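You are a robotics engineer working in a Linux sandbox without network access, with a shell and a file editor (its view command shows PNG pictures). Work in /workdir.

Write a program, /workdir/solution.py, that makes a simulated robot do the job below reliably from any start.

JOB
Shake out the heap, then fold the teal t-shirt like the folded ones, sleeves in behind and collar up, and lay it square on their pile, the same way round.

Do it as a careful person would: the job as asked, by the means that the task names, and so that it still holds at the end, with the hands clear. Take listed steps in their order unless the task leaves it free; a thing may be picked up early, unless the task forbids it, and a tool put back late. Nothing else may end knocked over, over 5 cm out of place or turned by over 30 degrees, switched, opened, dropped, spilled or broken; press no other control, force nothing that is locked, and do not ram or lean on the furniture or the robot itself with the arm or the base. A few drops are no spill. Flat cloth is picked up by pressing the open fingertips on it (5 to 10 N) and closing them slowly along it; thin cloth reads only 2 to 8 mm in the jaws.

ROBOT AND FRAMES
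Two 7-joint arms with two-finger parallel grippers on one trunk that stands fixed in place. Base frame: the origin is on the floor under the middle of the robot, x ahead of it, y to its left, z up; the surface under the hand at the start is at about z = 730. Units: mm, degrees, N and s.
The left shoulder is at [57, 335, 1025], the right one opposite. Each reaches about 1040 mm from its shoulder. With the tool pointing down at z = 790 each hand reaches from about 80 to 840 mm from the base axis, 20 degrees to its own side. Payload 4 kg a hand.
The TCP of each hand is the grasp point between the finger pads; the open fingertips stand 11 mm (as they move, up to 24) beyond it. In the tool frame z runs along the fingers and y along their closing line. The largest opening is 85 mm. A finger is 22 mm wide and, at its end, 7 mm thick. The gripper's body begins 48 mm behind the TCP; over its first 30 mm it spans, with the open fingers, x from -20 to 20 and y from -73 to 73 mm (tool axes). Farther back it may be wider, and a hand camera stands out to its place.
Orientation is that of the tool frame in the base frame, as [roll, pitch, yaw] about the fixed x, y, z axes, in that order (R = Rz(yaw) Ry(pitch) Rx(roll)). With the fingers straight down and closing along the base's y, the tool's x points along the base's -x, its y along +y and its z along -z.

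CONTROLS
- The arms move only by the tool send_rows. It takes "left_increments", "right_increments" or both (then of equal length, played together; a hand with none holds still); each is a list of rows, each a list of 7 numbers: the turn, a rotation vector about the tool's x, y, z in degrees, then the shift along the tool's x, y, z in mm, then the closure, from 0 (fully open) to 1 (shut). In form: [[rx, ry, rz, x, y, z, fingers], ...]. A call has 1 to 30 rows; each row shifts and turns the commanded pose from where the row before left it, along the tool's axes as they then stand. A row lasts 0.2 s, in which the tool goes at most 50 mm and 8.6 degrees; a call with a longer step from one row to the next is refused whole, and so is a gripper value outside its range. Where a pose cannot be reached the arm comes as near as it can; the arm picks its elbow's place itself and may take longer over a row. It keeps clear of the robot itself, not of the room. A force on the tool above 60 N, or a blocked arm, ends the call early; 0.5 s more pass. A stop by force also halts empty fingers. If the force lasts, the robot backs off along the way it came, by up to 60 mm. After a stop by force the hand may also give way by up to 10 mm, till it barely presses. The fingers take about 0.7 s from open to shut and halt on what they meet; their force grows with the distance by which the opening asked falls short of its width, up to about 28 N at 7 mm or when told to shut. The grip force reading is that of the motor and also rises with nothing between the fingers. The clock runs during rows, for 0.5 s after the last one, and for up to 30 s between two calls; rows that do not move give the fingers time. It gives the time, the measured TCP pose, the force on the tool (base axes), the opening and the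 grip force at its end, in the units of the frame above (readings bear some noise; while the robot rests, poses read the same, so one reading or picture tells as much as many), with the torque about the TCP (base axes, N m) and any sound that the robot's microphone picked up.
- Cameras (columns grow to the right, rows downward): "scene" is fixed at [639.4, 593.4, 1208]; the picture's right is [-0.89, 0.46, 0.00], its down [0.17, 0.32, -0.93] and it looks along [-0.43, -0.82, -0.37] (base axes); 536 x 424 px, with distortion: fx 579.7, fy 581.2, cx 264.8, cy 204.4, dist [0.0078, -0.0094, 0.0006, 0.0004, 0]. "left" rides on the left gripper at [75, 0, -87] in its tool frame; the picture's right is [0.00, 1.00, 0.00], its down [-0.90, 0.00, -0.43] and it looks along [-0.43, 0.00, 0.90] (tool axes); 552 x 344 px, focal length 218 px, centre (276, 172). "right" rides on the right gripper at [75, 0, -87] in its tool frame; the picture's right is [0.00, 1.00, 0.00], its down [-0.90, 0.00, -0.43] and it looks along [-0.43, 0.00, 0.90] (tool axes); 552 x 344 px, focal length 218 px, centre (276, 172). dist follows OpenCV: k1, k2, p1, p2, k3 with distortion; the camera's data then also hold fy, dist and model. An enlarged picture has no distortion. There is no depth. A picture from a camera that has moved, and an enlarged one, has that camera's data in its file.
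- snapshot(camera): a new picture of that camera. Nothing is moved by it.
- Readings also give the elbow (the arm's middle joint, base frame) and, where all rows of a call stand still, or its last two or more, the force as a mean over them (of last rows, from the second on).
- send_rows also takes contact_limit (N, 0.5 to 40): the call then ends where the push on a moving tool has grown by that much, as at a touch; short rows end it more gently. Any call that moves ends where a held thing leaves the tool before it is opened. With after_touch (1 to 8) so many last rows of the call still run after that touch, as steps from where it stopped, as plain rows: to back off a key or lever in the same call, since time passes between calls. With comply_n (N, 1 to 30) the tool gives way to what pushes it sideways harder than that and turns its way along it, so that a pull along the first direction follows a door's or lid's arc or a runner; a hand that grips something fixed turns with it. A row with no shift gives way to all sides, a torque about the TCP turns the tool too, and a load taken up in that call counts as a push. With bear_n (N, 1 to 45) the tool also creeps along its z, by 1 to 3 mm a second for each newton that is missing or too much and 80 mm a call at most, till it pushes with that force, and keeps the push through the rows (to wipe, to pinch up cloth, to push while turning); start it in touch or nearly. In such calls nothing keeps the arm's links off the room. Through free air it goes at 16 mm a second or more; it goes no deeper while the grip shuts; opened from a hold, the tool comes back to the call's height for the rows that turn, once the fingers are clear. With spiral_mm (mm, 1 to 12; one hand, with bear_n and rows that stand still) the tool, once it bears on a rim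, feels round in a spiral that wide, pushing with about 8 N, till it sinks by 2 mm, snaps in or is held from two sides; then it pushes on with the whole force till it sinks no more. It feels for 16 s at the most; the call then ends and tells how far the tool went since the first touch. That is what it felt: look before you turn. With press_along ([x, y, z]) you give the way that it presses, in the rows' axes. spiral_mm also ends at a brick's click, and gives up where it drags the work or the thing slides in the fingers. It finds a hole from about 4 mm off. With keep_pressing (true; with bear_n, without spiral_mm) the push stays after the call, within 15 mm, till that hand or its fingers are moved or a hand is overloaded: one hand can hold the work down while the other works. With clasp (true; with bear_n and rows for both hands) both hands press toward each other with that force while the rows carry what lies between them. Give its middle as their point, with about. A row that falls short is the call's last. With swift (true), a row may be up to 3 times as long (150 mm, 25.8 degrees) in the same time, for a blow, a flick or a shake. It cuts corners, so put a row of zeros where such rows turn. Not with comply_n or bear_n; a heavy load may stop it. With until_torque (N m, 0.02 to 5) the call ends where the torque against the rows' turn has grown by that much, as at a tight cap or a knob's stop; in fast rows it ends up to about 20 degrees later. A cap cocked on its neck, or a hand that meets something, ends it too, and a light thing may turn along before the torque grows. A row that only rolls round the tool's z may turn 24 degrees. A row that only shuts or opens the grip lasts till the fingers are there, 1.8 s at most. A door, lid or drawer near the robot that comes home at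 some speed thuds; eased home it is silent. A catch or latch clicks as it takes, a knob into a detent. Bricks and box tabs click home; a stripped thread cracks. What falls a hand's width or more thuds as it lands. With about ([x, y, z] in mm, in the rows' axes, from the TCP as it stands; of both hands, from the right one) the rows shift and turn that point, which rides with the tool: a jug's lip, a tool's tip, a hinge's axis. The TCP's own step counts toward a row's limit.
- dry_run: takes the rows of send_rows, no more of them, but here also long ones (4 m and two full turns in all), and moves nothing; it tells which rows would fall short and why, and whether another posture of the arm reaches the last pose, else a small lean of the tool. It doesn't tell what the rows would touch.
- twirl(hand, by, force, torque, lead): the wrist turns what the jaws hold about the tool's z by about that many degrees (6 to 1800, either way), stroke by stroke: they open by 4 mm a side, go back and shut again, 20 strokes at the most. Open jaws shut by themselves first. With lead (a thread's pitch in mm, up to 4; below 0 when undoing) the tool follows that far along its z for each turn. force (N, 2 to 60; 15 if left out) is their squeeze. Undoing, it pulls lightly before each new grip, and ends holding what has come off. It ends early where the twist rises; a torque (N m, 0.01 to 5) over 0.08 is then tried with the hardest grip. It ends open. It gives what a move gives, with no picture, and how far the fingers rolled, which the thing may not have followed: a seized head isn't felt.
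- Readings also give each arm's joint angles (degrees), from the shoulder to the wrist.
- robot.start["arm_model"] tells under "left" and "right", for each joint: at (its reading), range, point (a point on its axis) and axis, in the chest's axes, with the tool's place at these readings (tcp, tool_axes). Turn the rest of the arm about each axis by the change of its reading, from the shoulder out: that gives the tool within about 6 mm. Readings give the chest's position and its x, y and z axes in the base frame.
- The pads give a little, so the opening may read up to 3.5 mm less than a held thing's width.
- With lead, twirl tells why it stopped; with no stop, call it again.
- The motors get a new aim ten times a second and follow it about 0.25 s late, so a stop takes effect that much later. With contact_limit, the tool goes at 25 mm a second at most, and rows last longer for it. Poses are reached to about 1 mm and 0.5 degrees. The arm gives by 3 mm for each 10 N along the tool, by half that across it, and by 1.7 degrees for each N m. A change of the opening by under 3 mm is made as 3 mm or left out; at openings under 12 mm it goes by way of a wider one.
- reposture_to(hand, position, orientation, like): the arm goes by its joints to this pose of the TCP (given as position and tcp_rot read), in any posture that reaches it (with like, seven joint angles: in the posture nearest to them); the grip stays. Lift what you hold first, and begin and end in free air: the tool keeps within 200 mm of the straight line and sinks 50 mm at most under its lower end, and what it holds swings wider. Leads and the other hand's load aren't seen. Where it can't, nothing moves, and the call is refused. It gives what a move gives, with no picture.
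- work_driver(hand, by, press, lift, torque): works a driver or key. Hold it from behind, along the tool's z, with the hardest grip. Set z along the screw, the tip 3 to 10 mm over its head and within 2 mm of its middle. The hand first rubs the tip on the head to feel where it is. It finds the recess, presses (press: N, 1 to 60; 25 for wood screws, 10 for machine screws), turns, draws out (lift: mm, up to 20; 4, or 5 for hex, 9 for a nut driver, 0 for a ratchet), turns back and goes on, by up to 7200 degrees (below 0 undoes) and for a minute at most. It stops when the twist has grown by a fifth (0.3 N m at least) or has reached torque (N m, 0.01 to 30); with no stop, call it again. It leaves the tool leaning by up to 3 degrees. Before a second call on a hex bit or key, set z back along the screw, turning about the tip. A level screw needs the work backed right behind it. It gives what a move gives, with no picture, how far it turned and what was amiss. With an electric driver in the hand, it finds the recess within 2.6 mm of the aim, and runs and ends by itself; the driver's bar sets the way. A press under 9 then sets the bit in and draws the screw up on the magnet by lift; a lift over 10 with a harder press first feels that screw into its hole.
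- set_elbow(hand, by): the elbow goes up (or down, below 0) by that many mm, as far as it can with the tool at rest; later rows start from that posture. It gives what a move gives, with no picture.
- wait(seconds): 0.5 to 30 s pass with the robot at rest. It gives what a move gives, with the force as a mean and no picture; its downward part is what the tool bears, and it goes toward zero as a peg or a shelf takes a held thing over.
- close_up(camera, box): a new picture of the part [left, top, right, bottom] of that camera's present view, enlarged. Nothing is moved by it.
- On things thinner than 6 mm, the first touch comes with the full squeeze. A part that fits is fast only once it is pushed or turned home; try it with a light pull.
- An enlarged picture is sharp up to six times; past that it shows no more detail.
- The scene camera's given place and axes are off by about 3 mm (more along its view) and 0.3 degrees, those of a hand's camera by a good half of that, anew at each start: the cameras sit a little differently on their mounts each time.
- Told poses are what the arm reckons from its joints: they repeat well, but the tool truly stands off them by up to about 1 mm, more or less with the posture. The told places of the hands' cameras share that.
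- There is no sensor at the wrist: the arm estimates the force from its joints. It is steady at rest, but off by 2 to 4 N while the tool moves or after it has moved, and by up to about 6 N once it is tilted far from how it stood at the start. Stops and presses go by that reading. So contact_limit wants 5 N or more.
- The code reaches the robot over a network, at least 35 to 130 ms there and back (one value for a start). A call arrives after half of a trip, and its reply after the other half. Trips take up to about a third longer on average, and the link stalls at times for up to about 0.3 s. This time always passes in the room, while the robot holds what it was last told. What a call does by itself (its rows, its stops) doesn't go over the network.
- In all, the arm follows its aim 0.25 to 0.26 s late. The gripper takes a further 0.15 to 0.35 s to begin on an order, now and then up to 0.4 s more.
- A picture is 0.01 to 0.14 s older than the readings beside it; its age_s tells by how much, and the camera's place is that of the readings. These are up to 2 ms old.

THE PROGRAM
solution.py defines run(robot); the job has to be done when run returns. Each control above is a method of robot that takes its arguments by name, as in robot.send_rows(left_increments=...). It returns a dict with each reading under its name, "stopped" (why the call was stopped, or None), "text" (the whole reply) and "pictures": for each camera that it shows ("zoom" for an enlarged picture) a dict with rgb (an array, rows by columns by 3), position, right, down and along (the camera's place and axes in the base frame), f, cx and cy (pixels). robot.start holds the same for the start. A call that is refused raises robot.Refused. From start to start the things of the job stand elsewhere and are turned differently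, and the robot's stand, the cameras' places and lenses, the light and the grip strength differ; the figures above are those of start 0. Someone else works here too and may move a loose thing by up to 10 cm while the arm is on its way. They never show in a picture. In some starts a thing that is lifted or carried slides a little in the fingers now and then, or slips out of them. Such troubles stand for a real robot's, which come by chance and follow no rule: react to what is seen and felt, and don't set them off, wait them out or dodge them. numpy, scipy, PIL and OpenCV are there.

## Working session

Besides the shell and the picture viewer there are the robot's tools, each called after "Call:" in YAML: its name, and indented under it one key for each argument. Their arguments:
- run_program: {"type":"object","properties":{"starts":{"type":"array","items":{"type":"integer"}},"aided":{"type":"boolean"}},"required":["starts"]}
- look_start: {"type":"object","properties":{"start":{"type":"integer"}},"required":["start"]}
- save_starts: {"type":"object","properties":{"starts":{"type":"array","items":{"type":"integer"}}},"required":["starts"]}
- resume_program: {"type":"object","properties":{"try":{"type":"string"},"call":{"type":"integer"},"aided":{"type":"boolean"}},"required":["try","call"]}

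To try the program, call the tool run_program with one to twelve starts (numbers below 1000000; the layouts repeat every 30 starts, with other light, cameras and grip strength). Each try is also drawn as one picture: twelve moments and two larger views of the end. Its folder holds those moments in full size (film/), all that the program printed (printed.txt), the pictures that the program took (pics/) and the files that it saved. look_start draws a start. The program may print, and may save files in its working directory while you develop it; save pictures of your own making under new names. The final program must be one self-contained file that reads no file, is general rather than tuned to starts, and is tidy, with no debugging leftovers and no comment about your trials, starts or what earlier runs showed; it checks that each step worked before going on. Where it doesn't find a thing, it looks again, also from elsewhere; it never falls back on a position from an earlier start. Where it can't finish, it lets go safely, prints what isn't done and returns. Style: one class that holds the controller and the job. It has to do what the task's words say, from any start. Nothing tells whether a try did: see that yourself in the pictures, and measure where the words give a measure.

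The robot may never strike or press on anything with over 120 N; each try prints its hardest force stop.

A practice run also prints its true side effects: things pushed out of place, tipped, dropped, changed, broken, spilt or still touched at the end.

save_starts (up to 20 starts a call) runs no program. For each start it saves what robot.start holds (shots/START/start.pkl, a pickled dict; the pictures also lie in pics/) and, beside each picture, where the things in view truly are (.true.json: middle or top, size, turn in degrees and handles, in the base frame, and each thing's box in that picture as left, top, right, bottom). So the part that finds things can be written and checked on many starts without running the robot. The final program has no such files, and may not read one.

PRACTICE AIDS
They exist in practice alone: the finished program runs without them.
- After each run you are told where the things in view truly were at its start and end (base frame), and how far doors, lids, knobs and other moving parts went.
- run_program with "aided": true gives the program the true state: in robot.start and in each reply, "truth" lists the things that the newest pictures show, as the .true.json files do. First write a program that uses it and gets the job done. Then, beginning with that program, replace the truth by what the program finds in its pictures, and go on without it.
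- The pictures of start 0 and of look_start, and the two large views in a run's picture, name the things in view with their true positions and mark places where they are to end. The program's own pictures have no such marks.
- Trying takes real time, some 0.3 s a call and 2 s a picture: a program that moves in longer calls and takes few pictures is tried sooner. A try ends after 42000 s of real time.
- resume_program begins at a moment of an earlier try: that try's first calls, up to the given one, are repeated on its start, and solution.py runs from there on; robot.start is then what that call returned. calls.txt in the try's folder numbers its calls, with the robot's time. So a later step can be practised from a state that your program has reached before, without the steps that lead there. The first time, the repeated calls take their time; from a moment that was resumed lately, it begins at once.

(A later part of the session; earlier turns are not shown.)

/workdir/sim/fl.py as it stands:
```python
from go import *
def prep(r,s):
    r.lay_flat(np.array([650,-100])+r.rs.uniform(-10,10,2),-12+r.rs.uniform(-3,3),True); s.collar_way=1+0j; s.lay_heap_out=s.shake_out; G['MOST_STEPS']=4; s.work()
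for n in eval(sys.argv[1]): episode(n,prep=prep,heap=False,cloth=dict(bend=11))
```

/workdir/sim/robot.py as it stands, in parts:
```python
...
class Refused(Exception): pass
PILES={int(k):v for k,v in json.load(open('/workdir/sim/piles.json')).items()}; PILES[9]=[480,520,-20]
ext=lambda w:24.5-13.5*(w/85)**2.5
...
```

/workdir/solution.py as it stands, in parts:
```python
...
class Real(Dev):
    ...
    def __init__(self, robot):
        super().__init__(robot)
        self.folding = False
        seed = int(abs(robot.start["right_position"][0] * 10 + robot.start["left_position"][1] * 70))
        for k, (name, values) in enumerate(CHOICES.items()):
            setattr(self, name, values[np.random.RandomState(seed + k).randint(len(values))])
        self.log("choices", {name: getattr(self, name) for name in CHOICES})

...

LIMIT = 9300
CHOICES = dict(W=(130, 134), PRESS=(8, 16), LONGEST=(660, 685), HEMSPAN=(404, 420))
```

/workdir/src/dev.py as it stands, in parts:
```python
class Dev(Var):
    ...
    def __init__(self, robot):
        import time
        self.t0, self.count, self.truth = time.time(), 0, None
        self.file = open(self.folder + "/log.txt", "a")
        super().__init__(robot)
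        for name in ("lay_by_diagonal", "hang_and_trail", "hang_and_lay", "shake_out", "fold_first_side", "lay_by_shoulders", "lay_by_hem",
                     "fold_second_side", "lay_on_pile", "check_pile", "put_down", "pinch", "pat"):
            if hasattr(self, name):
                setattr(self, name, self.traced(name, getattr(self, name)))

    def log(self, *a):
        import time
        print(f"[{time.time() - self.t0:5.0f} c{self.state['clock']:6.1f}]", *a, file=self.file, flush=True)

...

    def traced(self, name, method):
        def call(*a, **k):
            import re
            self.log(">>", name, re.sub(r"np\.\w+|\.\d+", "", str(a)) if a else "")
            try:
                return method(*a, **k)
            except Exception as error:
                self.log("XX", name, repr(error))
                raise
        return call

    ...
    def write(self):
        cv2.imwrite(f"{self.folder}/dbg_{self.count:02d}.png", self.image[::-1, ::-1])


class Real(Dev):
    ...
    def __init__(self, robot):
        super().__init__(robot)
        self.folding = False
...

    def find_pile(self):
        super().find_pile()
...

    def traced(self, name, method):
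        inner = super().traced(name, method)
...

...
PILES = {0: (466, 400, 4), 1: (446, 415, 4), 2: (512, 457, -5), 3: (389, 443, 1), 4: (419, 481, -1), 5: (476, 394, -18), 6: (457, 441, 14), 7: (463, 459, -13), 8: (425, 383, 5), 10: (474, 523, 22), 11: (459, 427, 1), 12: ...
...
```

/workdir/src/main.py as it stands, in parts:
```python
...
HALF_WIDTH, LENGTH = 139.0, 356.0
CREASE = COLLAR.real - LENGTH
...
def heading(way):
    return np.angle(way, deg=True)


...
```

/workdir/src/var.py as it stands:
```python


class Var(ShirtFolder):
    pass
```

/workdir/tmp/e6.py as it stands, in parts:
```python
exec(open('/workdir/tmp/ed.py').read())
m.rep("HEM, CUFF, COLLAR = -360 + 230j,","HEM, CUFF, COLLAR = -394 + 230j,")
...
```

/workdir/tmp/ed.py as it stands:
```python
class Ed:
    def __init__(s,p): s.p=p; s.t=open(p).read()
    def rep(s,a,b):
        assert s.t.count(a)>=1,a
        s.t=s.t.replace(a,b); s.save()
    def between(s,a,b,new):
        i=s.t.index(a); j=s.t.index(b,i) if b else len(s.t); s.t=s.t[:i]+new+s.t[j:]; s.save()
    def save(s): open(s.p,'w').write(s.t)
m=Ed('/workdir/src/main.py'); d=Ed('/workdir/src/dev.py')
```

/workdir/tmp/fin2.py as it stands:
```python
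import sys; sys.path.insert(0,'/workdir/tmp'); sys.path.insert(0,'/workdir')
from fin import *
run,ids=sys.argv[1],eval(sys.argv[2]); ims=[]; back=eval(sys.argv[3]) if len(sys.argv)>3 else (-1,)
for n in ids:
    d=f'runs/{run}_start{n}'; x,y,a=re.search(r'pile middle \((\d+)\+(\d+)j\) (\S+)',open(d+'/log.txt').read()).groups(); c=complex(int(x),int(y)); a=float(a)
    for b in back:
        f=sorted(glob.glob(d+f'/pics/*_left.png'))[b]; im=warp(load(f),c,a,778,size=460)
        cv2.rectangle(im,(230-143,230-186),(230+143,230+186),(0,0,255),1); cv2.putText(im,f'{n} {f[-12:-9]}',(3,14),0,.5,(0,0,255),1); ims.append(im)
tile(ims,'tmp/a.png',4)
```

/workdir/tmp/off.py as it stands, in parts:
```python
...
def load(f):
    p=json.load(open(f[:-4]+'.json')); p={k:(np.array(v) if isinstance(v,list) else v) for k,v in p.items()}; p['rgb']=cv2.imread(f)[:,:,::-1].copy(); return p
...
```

View /workdir/tmp/a.png

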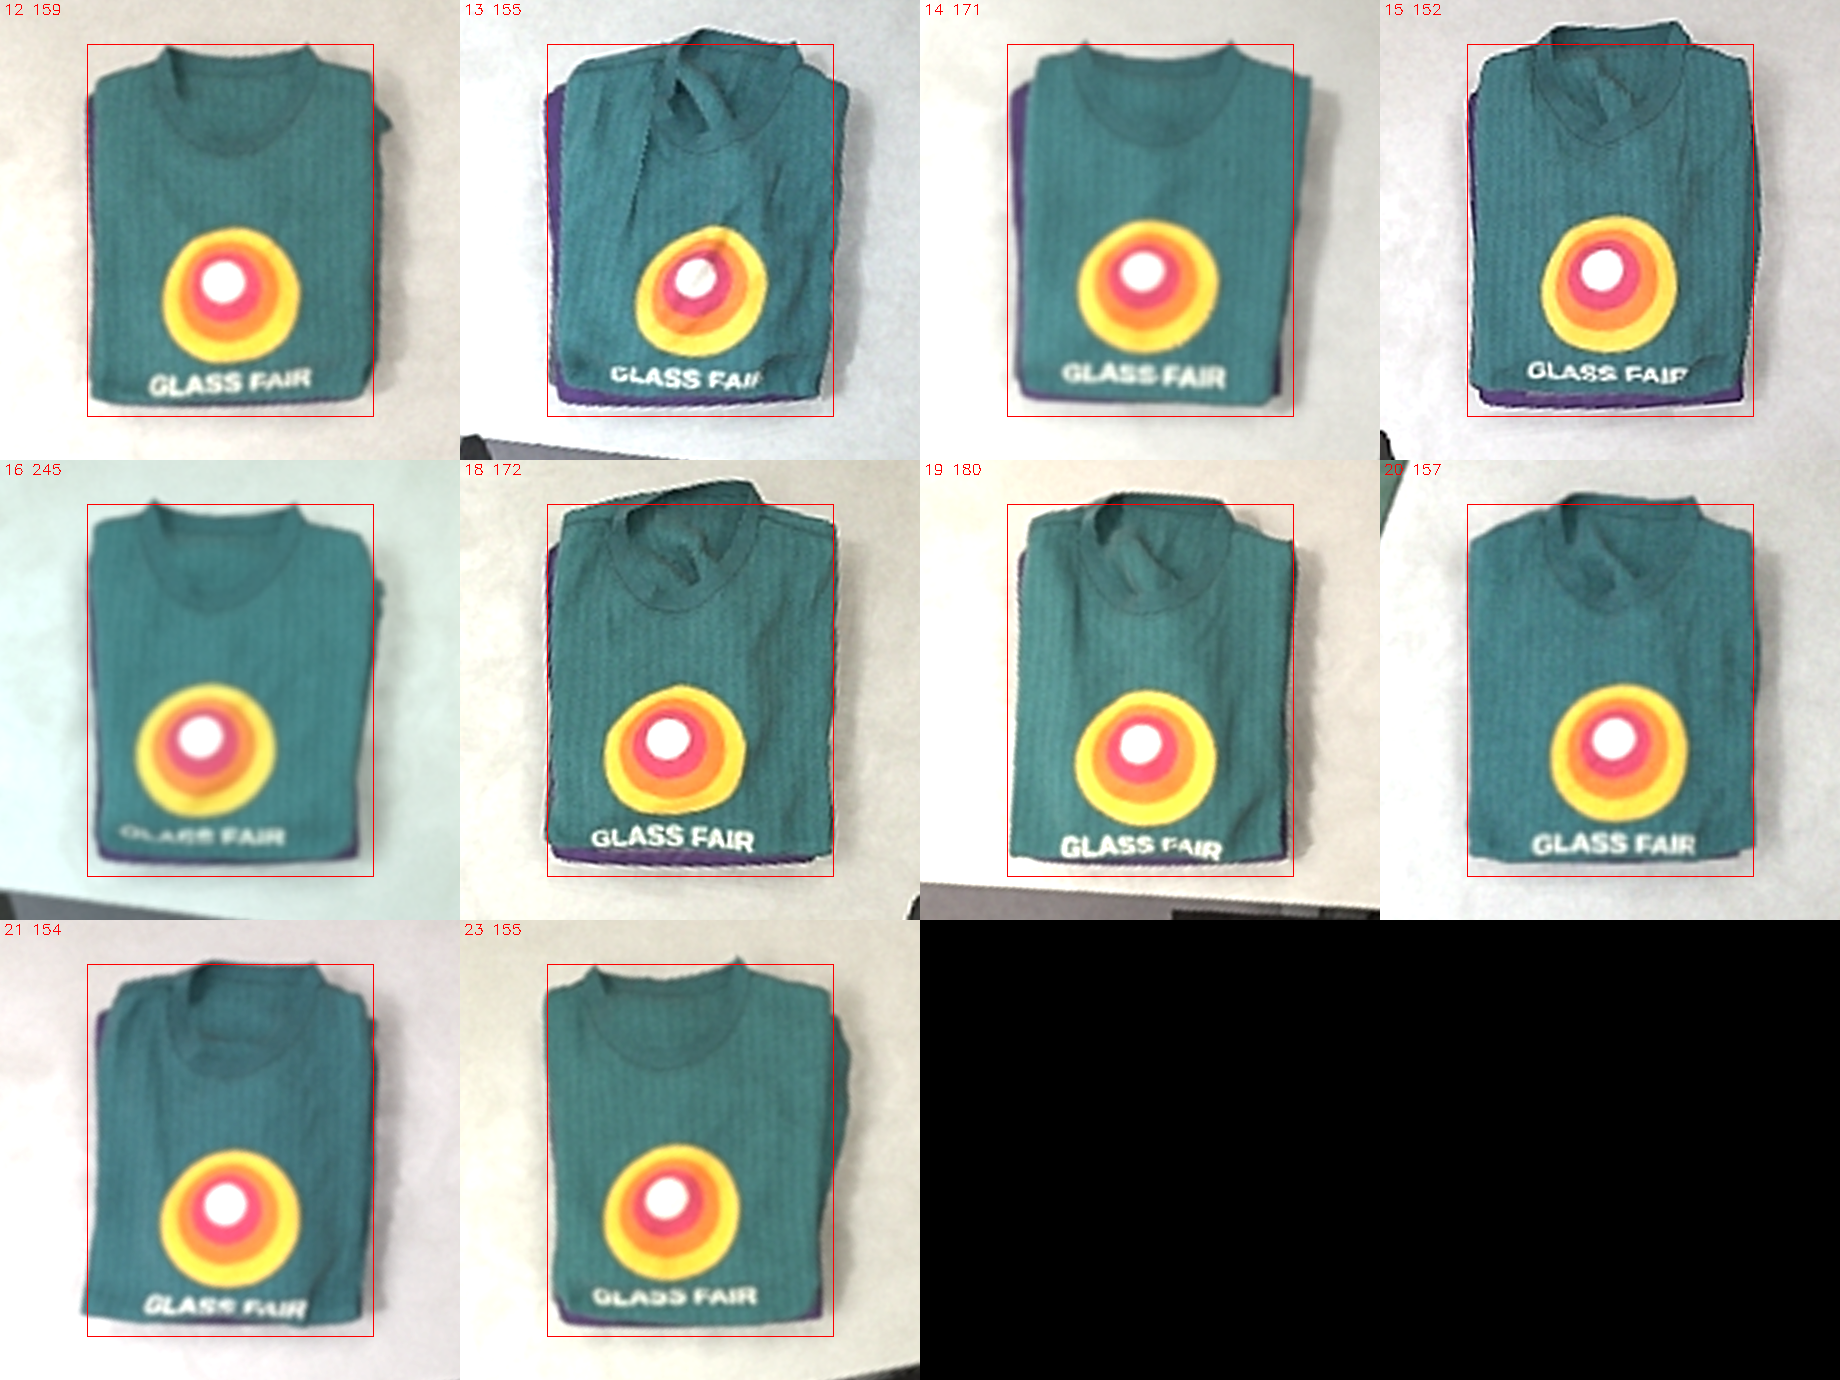

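```bash
cd /workdir; cat > tmp/e1.py <<'E'
exec(open('/workdir/tmp/ed.py').read())
s=open('/workdir/src/dev.py').read()
a=s.index('        seed = int('); b=s.index('    def traced(self, name, method):\n        inner')
s=s[:a]+'''        self.chosen = False

    def find_pile(self):
        super().find_pile()
        if self.pile and not self.chosen:
            middle, self.chosen = self.pile[0] + self.pile[1] * (CREASE + LENGTH / 2), True
            n = min(PILES, key=lambda n: abs(complex(*PILES[n][:2]) - middle) + 3 * abs(PILES[n][2] - heading(self.pile[1])))
            for name, value in CHOICES.get(n, {}).items():
                setattr(self, name, value)
            self.log("choices", n, CHOICES.get(n))

'''+s[b:]
import json
P={int(k):tuple(int(x) for x in v) for k,v in json.load(open('/workdir/sim/piles.json')).items()}
s=s[:s.index('LIMIT = 9300')]+f'''LIMIT = 7500
PILES = {P}
A, B, C, D = dict(Y2=10, Y3=22, Y4=3), dict(Y2=30, Y3=40, Y4=3, A2=-5, A3=-5), dict(X1=440, X2=320, Y2=10, Y3=20, Y4=3, A2=0, A3=0), dict(Y1=-90, A1=-50, Y2=20, Y3=25, Y4=3, BIAS=1.5)
CHOICES = {{n: dict(v, W=w) for n, v, w in zip((24, 25, 26, 27, 28, 29, 17, 22, 0, 3, 5, 10), (A, B, C, D) * 3, (134, 134, 134, 134, 137, 137, 137, 137, 134, 137, 134, 137))}}
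'''
open('/workdir/src/dev.py','w').write(s)
E
python3 tmp/e1.py; tail -8 src/dev.py | cut -c1-250; cd sim;  CLS=Real timeout 500 python3 fl.py "[24,25]" 2>&1 | cut -c1-300 | tail; grep -h "choices\|pile: \|##" ../tmp/sim/2[45]/log.txt | cut -c1-200; cd ..; cat src/main.py src/var.py src/dev.py > solution.py
```

```text
        job.log(traceback.format_exc())
    job.log("end")


LIMIT = 7500
PILES = {0: (466, 400, 4), 1: (446, 415, 4), 2: (512, 457, -5), 3: (389, 443, 1), 4: (419, 481, -1), 5: (476, 394, -18), 6: (457, 441, 14), 7: (463, 459, -13), 8: (425, 383, 5), 10: (474, 523, 22), 11: (459, 427, 1), 12: (477, 464, -3), 13: (432, 460
A, B, C, D = dict(Y2=10, Y3=22, Y4=3), dict(Y2=30, Y3=40, Y4=3, A2=-5, A3=-5), dict(X1=440, X2=320, Y2=10, Y3=20, Y4=3, A2=0, A3=0), dict(Y1=-90, A1=-50, Y2=20, Y3=25, Y4=3, BIAS=1.5)
CHOICES = {n: dict(v, W=w) for n, v, w in zip((24, 25, 26, 27, 28, 29, 17, 22, 0, 3, 5, 10), (A, B, C, D) * 3, (134, 134, 134, 134, 137, 137, 137, 137, 134, 137, 134, 137))}
24 {'ok': False, 'edges': [-2.0, 8.0, -7.0, 15.0], 'neck': [144.0, 5.0], 'up': 0.95, 'top': 1.0, 'wob': 23, 'zmax': 820, 't': 133, 'awake': 28, 'calls': 35} 15s []
25 {'ok': False, 'edges': [-9.0, 5.0, -12.0, 28.0], 'neck': [133.0, 25.0], 'up': 0.96, 'top': 1.0, 'wob': 38, 'zmax': 818, 't': 133, 'awake': 29, 'calls': 35} 16s []
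[    1 c  11.9] choices 24 {'Y2': 10, 'Y3': 22, 'Y4': 3, 'W': 134}
[   15 c 133.1] pile: x -1 -2 R [142. 134. 137. 139. 136. 135. 132. 125.] L [147. 150. 150. 150. 150. 151. 149. 142.]
[    1 c  11.9] choices 25 {'Y2': 30, 'Y3': 40, 'Y4': 3, 'A2': -5, 'A3': -5, 'W': 134}
[   16 c 133.1] pile: x -5 2 R [142. 143. 150. 152. 144. 133. 126. 118.] L [153. 151. 152. 157. 160. 160. 159. 138.]
```

```bash
cd /workdir/sim; cat es.py; ls *.txt *.json *.db 2>/dev/null; ls
```

```text
from op import *
import json
R=dict(UIN=(25,62),BACK=(120,320),HB=(40,130),H0=(40,170),ROLL=(150,520),LIFT=(30,170),SKEW=(-60,120),X1=(300,470),Y1=(-240,-40),A1=(-80,-15),Z1=(35,170),
       X2=(200,360),Y2=(-70,50),A2=(-45,15),Z2=(35,170),Y3=(-25,40),A3=(-15,15),Z3=(25,100),PULL=(0,22),SPEED=(200,500))
if len(sys.argv)>3: R=eval(open(sys.argv[3]).read())
lo,hi=np.array(list(R.values()),float).T; DB=sys.argv[1]
def load():
    rows=[json.loads(l) for l in open(DB)] if os.path.exists(DB) else []
    if len(rows)<60: return rows,None,None
    X=np.array([r['x'] for r in rows]); y=np.log([r['y'] for r in rows]); F=np.array([[r['n']==k for k in(11,10,5,3,25,18)]+[r['bend']-11,r['lay']==1,r['lay']==2,r['mu'],r['mt']] for r in rows],float)
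    t=np.arange(len(y))/len(y); A=np.c_[F,t,t*t]; y=y-F@np.linalg.lstsq(A,y,rcond=None)[0][:F.shape[1]]
    return rows,X,y
def dist():
    rows,X,y=load()
    if X is None: return np.full(len(lo),.5),np.eye(len(lo))*.27**2
    k=np.arange(len(y))[-max(150,len(y)//2):]; k=k[np.argsort(y[k])[:max(15,len(k)//6)]]; C=np.cov(X[k].T)
    return X[k].mean(0),.5*C+.5*np.diag(np.diag(C))+np.eye(len(lo))*.05**2
if sys.argv[2]=='show':
    rows,X,y=load(); mu,C=dist(); print(len(rows),[round(np.median([r['y'] for r in rows[i:i+100]]),1) for i in range(0,len(rows),100)])
    print('dict('+','.join(f'{k}={v:.0f}' for k,v in zip(R,lo+mu*(hi-lo)))+')'); print(dict(zip(R,np.round(np.sqrt(np.diag(C))*(hi-lo)).tolist())))
    for key in('n','lay','bend'): print(key,{v:round(np.median([r['y'] for r in rows[-300:] if r[key]==v]),1) for v in {r[key] for r in rows}})
    sys.exit()
rs=np.random.RandomState(os.getpid()); end=time.time()+float(sys.argv[2])
while time.time()<end:
    x=np.clip(rs.multivariate_normal(*dist()),0,1); row=dict(x=x.round(3).tolist(),n=int(rs.choice([11,10,5,3,25,18])),bend=int(rs.choice([9,13])),lay=[1,2,None][rs.randint(3)],mu=rs.uniform(.5,.9),mt=rs.uniform(.5,.9))
    try: row['y']=float(run(row['n'],dict(zip(R,lo+x*(hi-lo))),dict(bend=row['bend'],mu=row['mu'],mu_table=row['mt']),row['lay']))
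    except Exception as e: print(repr(e)); continue
    open(DB,'a').write(json.dumps(row)+'\n')
piles.json
cloth.py
es.py
f4.py
f5.py
film3.py
fl.py
free.py
go.py
heaps
jit.py
one.py
op.py
par.sh
piles.json
robot.py
sh.py
st.py
t1.py
t2.py
three.py
two.py
uu.py
x1.py
x2.py
```

```bash
cd /workdir/sim; sed -i 's/bend=int(rs.choice(\[9,13\]))/bend=13/; s/mu=rs.uniform(.5,.9),mt=rs.uniform(.5,.9)/mu=rs.uniform(.35,.8),mt=rs.uniform(.3,.6)/; s/mu_table=row\[.mt.\])/mu_table=row["mt"],mu_pile=rs.uniform(.5,1.0))/; s/lay=\[1,2,None\]\[rs.randint(3)\]/lay=[2,None][rs.randint(2)]/' es.py; tail -4 es.py
cat > ../tmp/r3.txt <<'E'
dict(UIN=(30,50),BACK=(200,290),HB=(60,100),H0=(85,140),ROLL=(360,540),LIFT=(70,150),SKEW=(-30,90),X1=(370,470),Y1=(-170,-30),A1=(-75,-25),Z1=(55,150),
       X2=(250,350),Y2=(-30,60),A2=(-25,20),Z2=(40,130),Y3=(-10,50),A3=(-15,10),Z3=(40,110),PULL=(4,16),SPEED=(300,500),BIAS=(-4,4),A4=(-4,4),Y4=(-6,8))
E
export Q=1; for k in 1 2; do nohup python3 es.py ../tmp/es3.db 8000 ../tmp/r3.txt > ../tmp/es3_$k.log 2>&1 & done; sleep 45; wc -l ../tmp/es3.db; cat ../tmp/es3_*.log | head
```

```text
    x=np.clip(rs.multivariate_normal(*dist()),0,1); row=dict(x=x.round(3).tolist(),n=int(rs.choice([11,10,5,3,25,18])),bend=13,lay=[2,None][rs.randint(2)],mu=rs.uniform(.35,.8),mt=rs.uniform(.3,.6))
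    try: row['y']=float(run(row['n'],dict(zip(R,lo+x*(hi-lo))),dict(bend=row['bend'],mu=row['mu'],mu_table=row["mt"],mu_pile=rs.uniform(.5,1.0)),row['lay']))
    except Exception as e: print(repr(e)); continue
    open(DB,'a').write(json.dumps(row)+'\n')
12 ../tmp/es3.db
```

Call:
run_program:
  starts: [24,25,26,27,28,29,17,22,0,3,5,10]
  aided: true

```text
start 24: the program ran to its end; ended at 370 s after 127 calls; force stops 0; side effects: none; picture: runs/013_start24/film.png
truly, at the start (base frame, mm): teal t-shirt middle [446.0, 7.0, 774.0], its own corners (two of the hem, then the upper outer ends) [[540.0, 15.0, 733.0], [436.0, -11.0, 732.0], [527.0, 133.0, 742.0], [515.0, -52.0, 731.0]], the middle of its top edge [337.0, 39.0, 734.0], 12% lying open; folded purple t-shirt middle [469.0, 419.0, 759.0], turned -104.0 degrees; folded grey t-shirt middle [484.0, 424.0, 739.0], turned -106.0 degrees
truly, at the end (base frame, mm): teal t-shirt middle [415.0, -52.0, 740.0], its own corners (two of the hem, then the upper outer ends) [[264.0, 329.0, 746.0], [577.0, 103.0, 732.0], [424.0, -424.0, 740.0], [571.0, 157.0, 732.0]], the middle of its top edge [568.0, -220.0, 732.0], 44% lying open

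start 25: the program ran to its end; ended at 291 s after 116 calls; force stops 0; side effects: none; picture: runs/013_start25/film.png
truly, at the start (base frame, mm): teal t-shirt middle [446.0, 8.0, 774.0], its own corners (two of the hem, then the upper outer ends) [[540.0, 15.0, 733.0], [436.0, -11.0, 732.0], [527.0, 133.0, 742.0], [515.0, -52.0, 731.0]], the middle of its top edge [337.0, 39.0, 734.0], 12% lying open; folded purple t-shirt middle [513.0, 521.0, 759.0], turned -98.0 degrees; folded grey t-shirt middle [529.0, 521.0, 739.0], turned -101.0 degrees
truly, at the end (base frame, mm): teal t-shirt middle [504.0, 512.0, 780.0], its own corners (two of the hem, then the upper outer ends) [[660.0, 508.0, 777.0], [628.0, 392.0, 781.0], [575.0, 511.0, 785.0], [546.0, 443.0, 781.0]], the middle of its top edge [680.0, 500.0, 771.0], 28% lying open

start 26: the program ran to its end; ended at 305 s after 120 calls; force stops 0; side effects: none; picture: runs/013_start26/film.png
truly, at the start (base frame, mm): teal t-shirt middle [430.0, 29.0, 784.0], its own corners (two of the hem, then the upper outer ends) [[348.0, 68.0, 732.0], [373.0, 50.0, 732.0], [342.0, -20.0, 756.0], [353.0, -13.0, 731.0]], the middle of its top edge [460.0, 19.0, 817.0], 10% lying open; folded purple t-shirt middle [474.0, 443.0, 759.0], turned -105.0 degrees; folded grey t-shirt middle [488.0, 450.0, 739.0], turned -108.0 degrees
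truly, at the end (base frame, mm): teal t-shirt middle [468.0, 456.0, 781.0], its own corners (two of the hem, then the upper outer ends) [[613.0, 449.0, 787.0], [597.0, 333.0, 772.0], [550.0, 480.0, 780.0], [505.0, 392.0, 778.0]], the middle of its top edge [638.0, 435.0, 771.0], 29% lying open

start 27: the program ran to its end; ended at 324 s after 127 calls; force stops 0; side effects: none; picture: runs/013_start27/film.png
truly, at the start (base frame, mm): teal t-shirt middle [430.0, 29.0, 784.0], its own corners (two of the hem, then the upper outer ends) [[348.0, 68.0, 732.0], [373.0, 50.0, 732.0], [342.0, -20.0, 756.0], [353.0, -13.0, 731.0]], the middle of its top edge [460.0, 19.0, 817.0], 10% lying open; folded purple t-shirt middle [491.0, 498.0, 759.0], turned -91.0 degrees; folded grey t-shirt middle [507.0, 499.0, 739.0], turned -94.0 degrees
truly, at the end (base frame, mm): teal t-shirt middle [485.0, 512.0, 779.0], its own corners (two of the hem, then the upper outer ends) [[623.0, 568.0, 779.0], [636.0, 436.0, 777.0], [565.0, 563.0, 779.0], [529.0, 452.0, 783.0]], the middle of its top edge [666.0, 511.0, 771.0], 29% lying open

start 28: the program ran to its end; ended at 282 s after 93 calls; force stops 0; side effects: none; picture: runs/013_start28/film.png
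truly, at the start (base frame, mm): teal t-shirt middle [430.0, 29.0, 784.0], its own corners (two of the hem, then the upper outer ends) [[348.0, 68.0, 732.0], [373.0, 50.0, 732.0], [342.0, -20.0, 756.0], [353.0, -13.0, 731.0]], the middle of its top edge [460.0, 19.0, 817.0], 10% lying open; folded purple t-shirt middle [464.0, 526.0, 759.0], turned -80.0 degrees; folded grey t-shirt middle [478.0, 542.0, 739.0], turned -83.0 degrees
truly, at the end (base frame, mm): teal t-shirt middle [420.0, -21.0, 739.0], its own corners (two of the hem, then the upper outer ends) [[426.0, -380.0, 740.0], [619.0, -177.0, 732.0], [404.0, 293.0, 737.0], [558.0, -35.0, 731.0]], the middle of its top edge [415.0, 237.0, 732.0], 48% lying open

start 29: the program ran to its end; ended at 304 s after 119 calls; force stops 0; side effects: none; picture: runs/013_start29/film.png
truly, at the start (base frame, mm): teal t-shirt middle [446.0, 32.0, 784.0], its own corners (two of the hem, then the upper outer ends) [[528.0, -7.0, 732.0], [503.0, 10.0, 732.0], [534.0, 80.0, 756.0], [523.0, 73.0, 731.0]], the middle of its top edge [416.0, 41.0, 817.0], 10% lying open; folded purple t-shirt middle [474.0, 487.0, 759.0], turned -73.0 degrees; folded grey t-shirt middle [485.0, 496.0, 739.0], turned -76.0 degrees
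truly, at the end (base frame, mm): teal t-shirt middle [471.0, 484.0, 780.0], its own corners (two of the hem, then the upper outer ends) [[615.0, 584.0, 773.0], [625.0, 411.0, 773.0], [524.0, 546.0, 775.0], [529.0, 438.0, 779.0]], the middle of its top edge [632.0, 545.0, 772.0], 29% lying open

start 17: the program ran to its end; ended at 286 s after 95 calls; force stops 0; side effects: none; picture: runs/013_start17/film.png
truly, at the start (base frame, mm): teal t-shirt middle [430.0, 53.0, 774.0], its own corners (two of the hem, then the upper outer ends) [[336.0, 45.0, 733.0], [440.0, 71.0, 732.0], [349.0, -72.0, 742.0], [361.0, 112.0, 731.0]], the middle of its top edge [539.0, 21.0, 734.0], 12% lying open; folded purple t-shirt middle [458.0, 455.0, 759.0], turned -75.0 degrees; folded grey t-shirt middle [469.0, 465.0, 739.0], turned -77.0 degrees
truly, at the end (base frame, mm): teal t-shirt middle [434.0, -147.0, 737.0], its own corners (two of the hem, then the upper outer ends) [[698.0, -287.0, 742.0], [779.0, 40.0, 732.0], [295.0, 182.0, 731.0], [361.0, -373.0, 749.0]], the middle of its top edge [340.0, -133.0, 736.0], 72% lying open

start 22: the program ran to its end; ended at 300 s after 119 calls; force stops 0; side effects: none; picture: runs/013_start22/film.png
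truly, at the start (base frame, mm): teal t-shirt middle [430.0, 28.0, 784.0], its own corners (two of the hem, then the upper outer ends) [[348.0, 67.0, 732.0], [373.0, 50.0, 732.0], [342.0, -20.0, 756.0], [353.0, -13.0, 731.0]], the middle of its top edge [460.0, 19.0, 817.0], 10% lying open; folded purple t-shirt middle [475.0, 404.0, 759.0], turned -102.0 degrees; folded grey t-shirt middle [490.0, 408.0, 739.0], turned -105.0 degrees
truly, at the end (base frame, mm): teal t-shirt middle [466.0, 404.0, 779.0], its own corners (two of the hem, then the upper outer ends) [[616.0, 420.0, 778.0], [565.0, 276.0, 774.0], [545.0, 428.0, 779.0], [498.0, 353.0, 778.0]], the middle of its top edge [646.0, 364.0, 771.0], 30% lying open

start 0: the program ran to its end; ended at 318 s after 130 calls; force stops 0; side effects: none; picture: runs/013_start0/film.png
truly, at the start (base frame, mm): teal t-shirt middle [446.0, 8.0, 774.0], its own corners (two of the hem, then the upper outer ends) [[540.0, 15.0, 733.0], [436.0, -11.0, 732.0], [527.0, 133.0, 742.0], [515.0, -52.0, 731.0]], the middle of its top edge [337.0, 39.0, 734.0], 12% lying open; folded purple t-shirt middle [466.0, 400.0, 759.0], turned -86.0 degrees; folded grey t-shirt middle [482.0, 408.0, 739.0], turned -89.0 degrees
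truly, at the end (base frame, mm): teal t-shirt middle [458.0, 397.0, 780.0], its own corners (two of the hem, then the upper outer ends) [[603.0, 400.0, 781.0], [589.0, 252.0, 752.0], [484.0, 451.0, 778.0], [538.0, 334.0, 778.0]], the middle of its top edge [625.0, 436.0, 773.0], 30% lying open

start 3: the program ran to its end; ended at 291 s after 113 calls; force stops 0; side effects: none; picture: runs/013_start3/film.png
truly, at the start (base frame, mm): teal t-shirt middle [446.0, 32.0, 784.0], its own corners (two of the hem, then the upper outer ends) [[528.0, -7.0, 732.0], [503.0, 10.0, 732.0], [534.0, 80.0, 756.0], [523.0, 73.0, 731.0]], the middle of its top edge [416.0, 41.0, 817.0], 10% lying open; folded purple t-shirt middle [389.0, 443.0, 759.0], turned -89.0 degrees; folded grey t-shirt middle [406.0, 448.0, 739.0], turned -91.0 degrees
truly, at the end (base frame, mm): teal t-shirt middle [376.0, 447.0, 779.0], its own corners (two of the hem, then the upper outer ends) [[508.0, 474.0, 784.0], [523.0, 360.0, 780.0], [439.0, 499.0, 778.0], [428.0, 381.0, 781.0]], the middle of its top edge [558.0, 464.0, 771.0], 29% lying open

start 5: the program ran to its end; ended at 282 s after 114 calls; force stops 0; side effects: none; picture: runs/013_start5/film.png
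truly, at the start (base frame, mm): teal t-shirt middle [430.0, 53.0, 774.0], its own corners (two of the hem, then the upper outer ends) [[336.0, 45.0, 733.0], [440.0, 71.0, 732.0], [349.0, -72.0, 742.0], [361.0, 112.0, 731.0]], the middle of its top edge [539.0, 21.0, 734.0], 12% lying open; folded purple t-shirt middle [476.0, 394.0, 759.0], turned -108.0 degrees; folded grey t-shirt middle [490.0, 403.0, 739.0], turned -111.0 degrees
truly, at the end (base frame, mm): teal t-shirt middle [471.0, 400.0, 780.0], its own corners (two of the hem, then the upper outer ends) [[611.0, 385.0, 780.0], [580.0, 271.0, 779.0], [557.0, 422.0, 779.0], [515.0, 317.0, 781.0]], the middle of its top edge [653.0, 363.0, 771.0], 29% lying open

start 10: the program ran to its end; ended at 276 s after 114 calls; force stops 0; side effects: none; picture: runs/013_start10/film.png
truly, at the start (base frame, mm): teal t-shirt middle [446.0, 7.0, 774.0], its own corners (two of the hem, then the upper outer ends) [[540.0, 15.0, 733.0], [436.0, -11.0, 732.0], [527.0, 133.0, 742.0], [515.0, -52.0, 731.0]], the middle of its top edge [337.0, 39.0, 734.0], 12% lying open; folded purple t-shirt middle [474.0, 523.0, 759.0], turned -68.0 degrees; folded grey t-shirt middle [483.0, 527.0, 739.0], turned -70.0 degrees
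truly, at the end (base frame, mm): teal t-shirt middle [467.0, 515.0, 781.0], its own corners (two of the hem, then the upper outer ends) [[599.0, 630.0, 774.0], [638.0, 489.0, 777.0], [513.0, 587.0, 778.0], [532.0, 476.0, 781.0]], the middle of its top edge [622.0, 593.0, 771.0], 28% lying open
```

```bash
cd /workdir; for n in 24 25 26 27 28 29 17 22 0 3 5 10; do echo "== $n $(grep -o "choices.*" runs/013_start$n/log.txt | tr -d "' ") $(tail -1 runs/013_start$n/log.txt | cut -c1-18)"; grep -o ">> [a-z_]*\|XX.*" runs/013_start$n/log.txt | grep -v "pinch\|hang_and_lay\|shake_out" | sed 's/>> //; s/hang_and_trail/t/; s/lay_by_//; s/fold_//' | tr '\n' ' '; echo; grep -o "first:.*\|second:.*\|strip:.*\|pile: x.*" runs/013_start$n/log.txt | cut -c1-140; done; python3 tmp/fin2.py 013 "[25,26,27,29,22,0,3,5,10]"
```

```text
== 24 choices24{Y2:10,Y3:22,Y4:3,W:134} [ 8717 c 369.9] en
diagonal t t hem shoulders hem hem first_side hem first_side hem diagonal t t 
first: widths [227. 227.] length 0
== 25 choices25{Y2:30,Y3:40,Y4:3,A2:-5,A3:-5,W:134} [ 7461 c 290.5] en
diagonal t t shoulders hem first_side second_side lay_on_pile check_pile 
first: widths [234. 232.] length 609
second: width 137 stray 14 neck -11 True
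strip: widths [132. 131.] slants [-0.006  0.001] strays [4. 6.] crease -73
pile: x 3 11 R [134. 132. 140. 143. 149. 158. 164. 161.] L [129. 137. 134. 134. 136. 137. 139. 140.]
== 26 choices26{X1:440,X2:320,Y2:10,Y3:20,Y4:3,A2:0,A3:0,W:134} [ 7747 c 305.2] en
diagonal t t shoulders hem first_side second_side lay_on_pile check_pile 
first: widths [231. 240.] length 604
second: width 141 stray 4 neck 5 True
strip: widths [139. 141.] slants [0.002 0.004] strays [ 4. 10.] crease -78
pile: x 3 11 R [124. 137. 135. 135. 136. 138. 140. 139.] L [150. 151. 151. 154. 158. 161. 162. 162.]
== 27 choices27{Y1:-90,A1:-50,Y2:20,Y3:25,Y4:3,BIAS:1.5,W:134} [ 8106 c 324.1] en
diagonal t t hem shoulders hem first_side second_side lay_on_pile check_pile 
first: widths [242. 232.] length 612
second: width 136 stray 6 neck -15 True
strip: widths [131. 133.] slants [-0.005 -0.005] strays [4. 4.] crease -75
pile: x -1 12 R [122. 123. 124. 125. 128. 130. 135. 140.] L [146. 149. 150. 149. 151. 152. 155. 156.]
== 28 choices28{Y2:10,Y3:22,Y4:3,W:137} [ 8343 c 281.9] en
diagonal t t shoulders hem diagonal t t diagonal t t 
== 29 choices29{Y2:30,Y3:40,Y4:3,A2:-5,A3:-5,W:137} [ 7812 c 304.3] en
diagonal t t shoulders first_side hem first_side second_side lay_on_pile check_pile 
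first: widths [233. 253.] length 617
second: width 143 stray 3 neck -5 True
strip: widths [137. 139.] slants [-0.017  0.012] strays [4. 8.] crease -76
pile: x 10 7 R [139. 142. 143. 146. 151. 155. 158. 160.] L [133. 141. 139. 139. 139. 141. 143. 145.]
== 17 choices17{X1:440,X2:320,Y2:10,Y3:20,Y4:3,A2:0,A3:0,W:137} [ 8135 c 285.9] en
diagonal t t hem shoulders hem diagonal t t shoulders 
== 22 choices22{Y1:-90,A1:-50,Y2:20,Y3:25,Y4:3,BIAS:1.5,W:137} [ 7772 c 300.2] en
diagonal t t shoulders first_side hem first_side second_side lay_on_pile check_pile 
first: widths [230. 231.] length 624
second: width 141 stray 2 neck 3 True
strip: widths [142. 143.] slants [ 0.012 -0.007] strays [4. 3.] crease -78
pile: x -5 6 R [143. 147. 148. 151. 155. 158. 162. 162.] L [142. 143. 147. 142. 143. 144. 143. 139.]
== 0 choices0{Y2:10,Y3:22,Y4:3,W:134} [ 8349 c 318.2] en
diagonal t t shoulders hem first_side hem first_side second_side lay_on_pile check_pile 
first: widths [233. 181.] length 575
second: width 168 stray 28 neck -8 True
strip: widths [132. 126.] slants [-0.019 -0.009] strays [ 8. 26.] crease -72
pile: x 5 -6 R [130. 150. 151. 163. 171. 180. 178. 168.] L [128. 142. 138. 138. 141. 147. 151. 155.]
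== 3 choices3{Y2:30,Y3:40,Y4:3,A2:-5,A3:-5,W:137} [ 7533 c 290.6] en
diagonal t t shoulders hem first_side second_side lay_on_pile check_pile 
first: widths [234. 238.] length 619
second: width 143 stray 6 neck -5 True
strip: widths [133. 136.] slants [-0.011 -0.003] strays [2. 2.] crease -77
pile: x 2 8 R [136. 138. 137. 137. 139. 142. 148. 150.] L [148. 148. 143. 145. 147. 149. 148. 148.]
== 5 choices5{X1:440,X2:320,Y2:10,Y3:20,Y4:3,A2:0,A3:0,W:134} [ 7371 c 281.6] en
diagonal t t shoulders hem first_side second_side lay_on_pile check_pile 
first: widths [233. 233.] length 611
second: width 140 stray 4 neck -10 True
strip: widths [131. 134.] slants [-0.019  0.008] strays [7. 2.] crease -77
pile: x 2 18 R [133. 132. 132. 133. 133. 134. 139. 143.] L [144. 141. 142. 143. 144. 148. 150. 147.]
== 10 choices10{Y1:-90,A1:-50,Y2:20,Y3:25,Y4:3,BIAS:1.5,W:137} [ 7096 c 276.1] en
diagonal t t shoulders hem first_side second_side lay_on_pile check_pile 
first: widths [236. 233.] length 594
second: width 142 stray 14 neck -11 True
strip: widths [136. 138.] slants [-0.01 -0.01] strays [2. 8.] crease -74
pile: x 7 6 R [136. 139. 137. 140. 146. 152. 157. 156.] L [132. 139. 138. 138. 140. 141. 145. 147.]
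```

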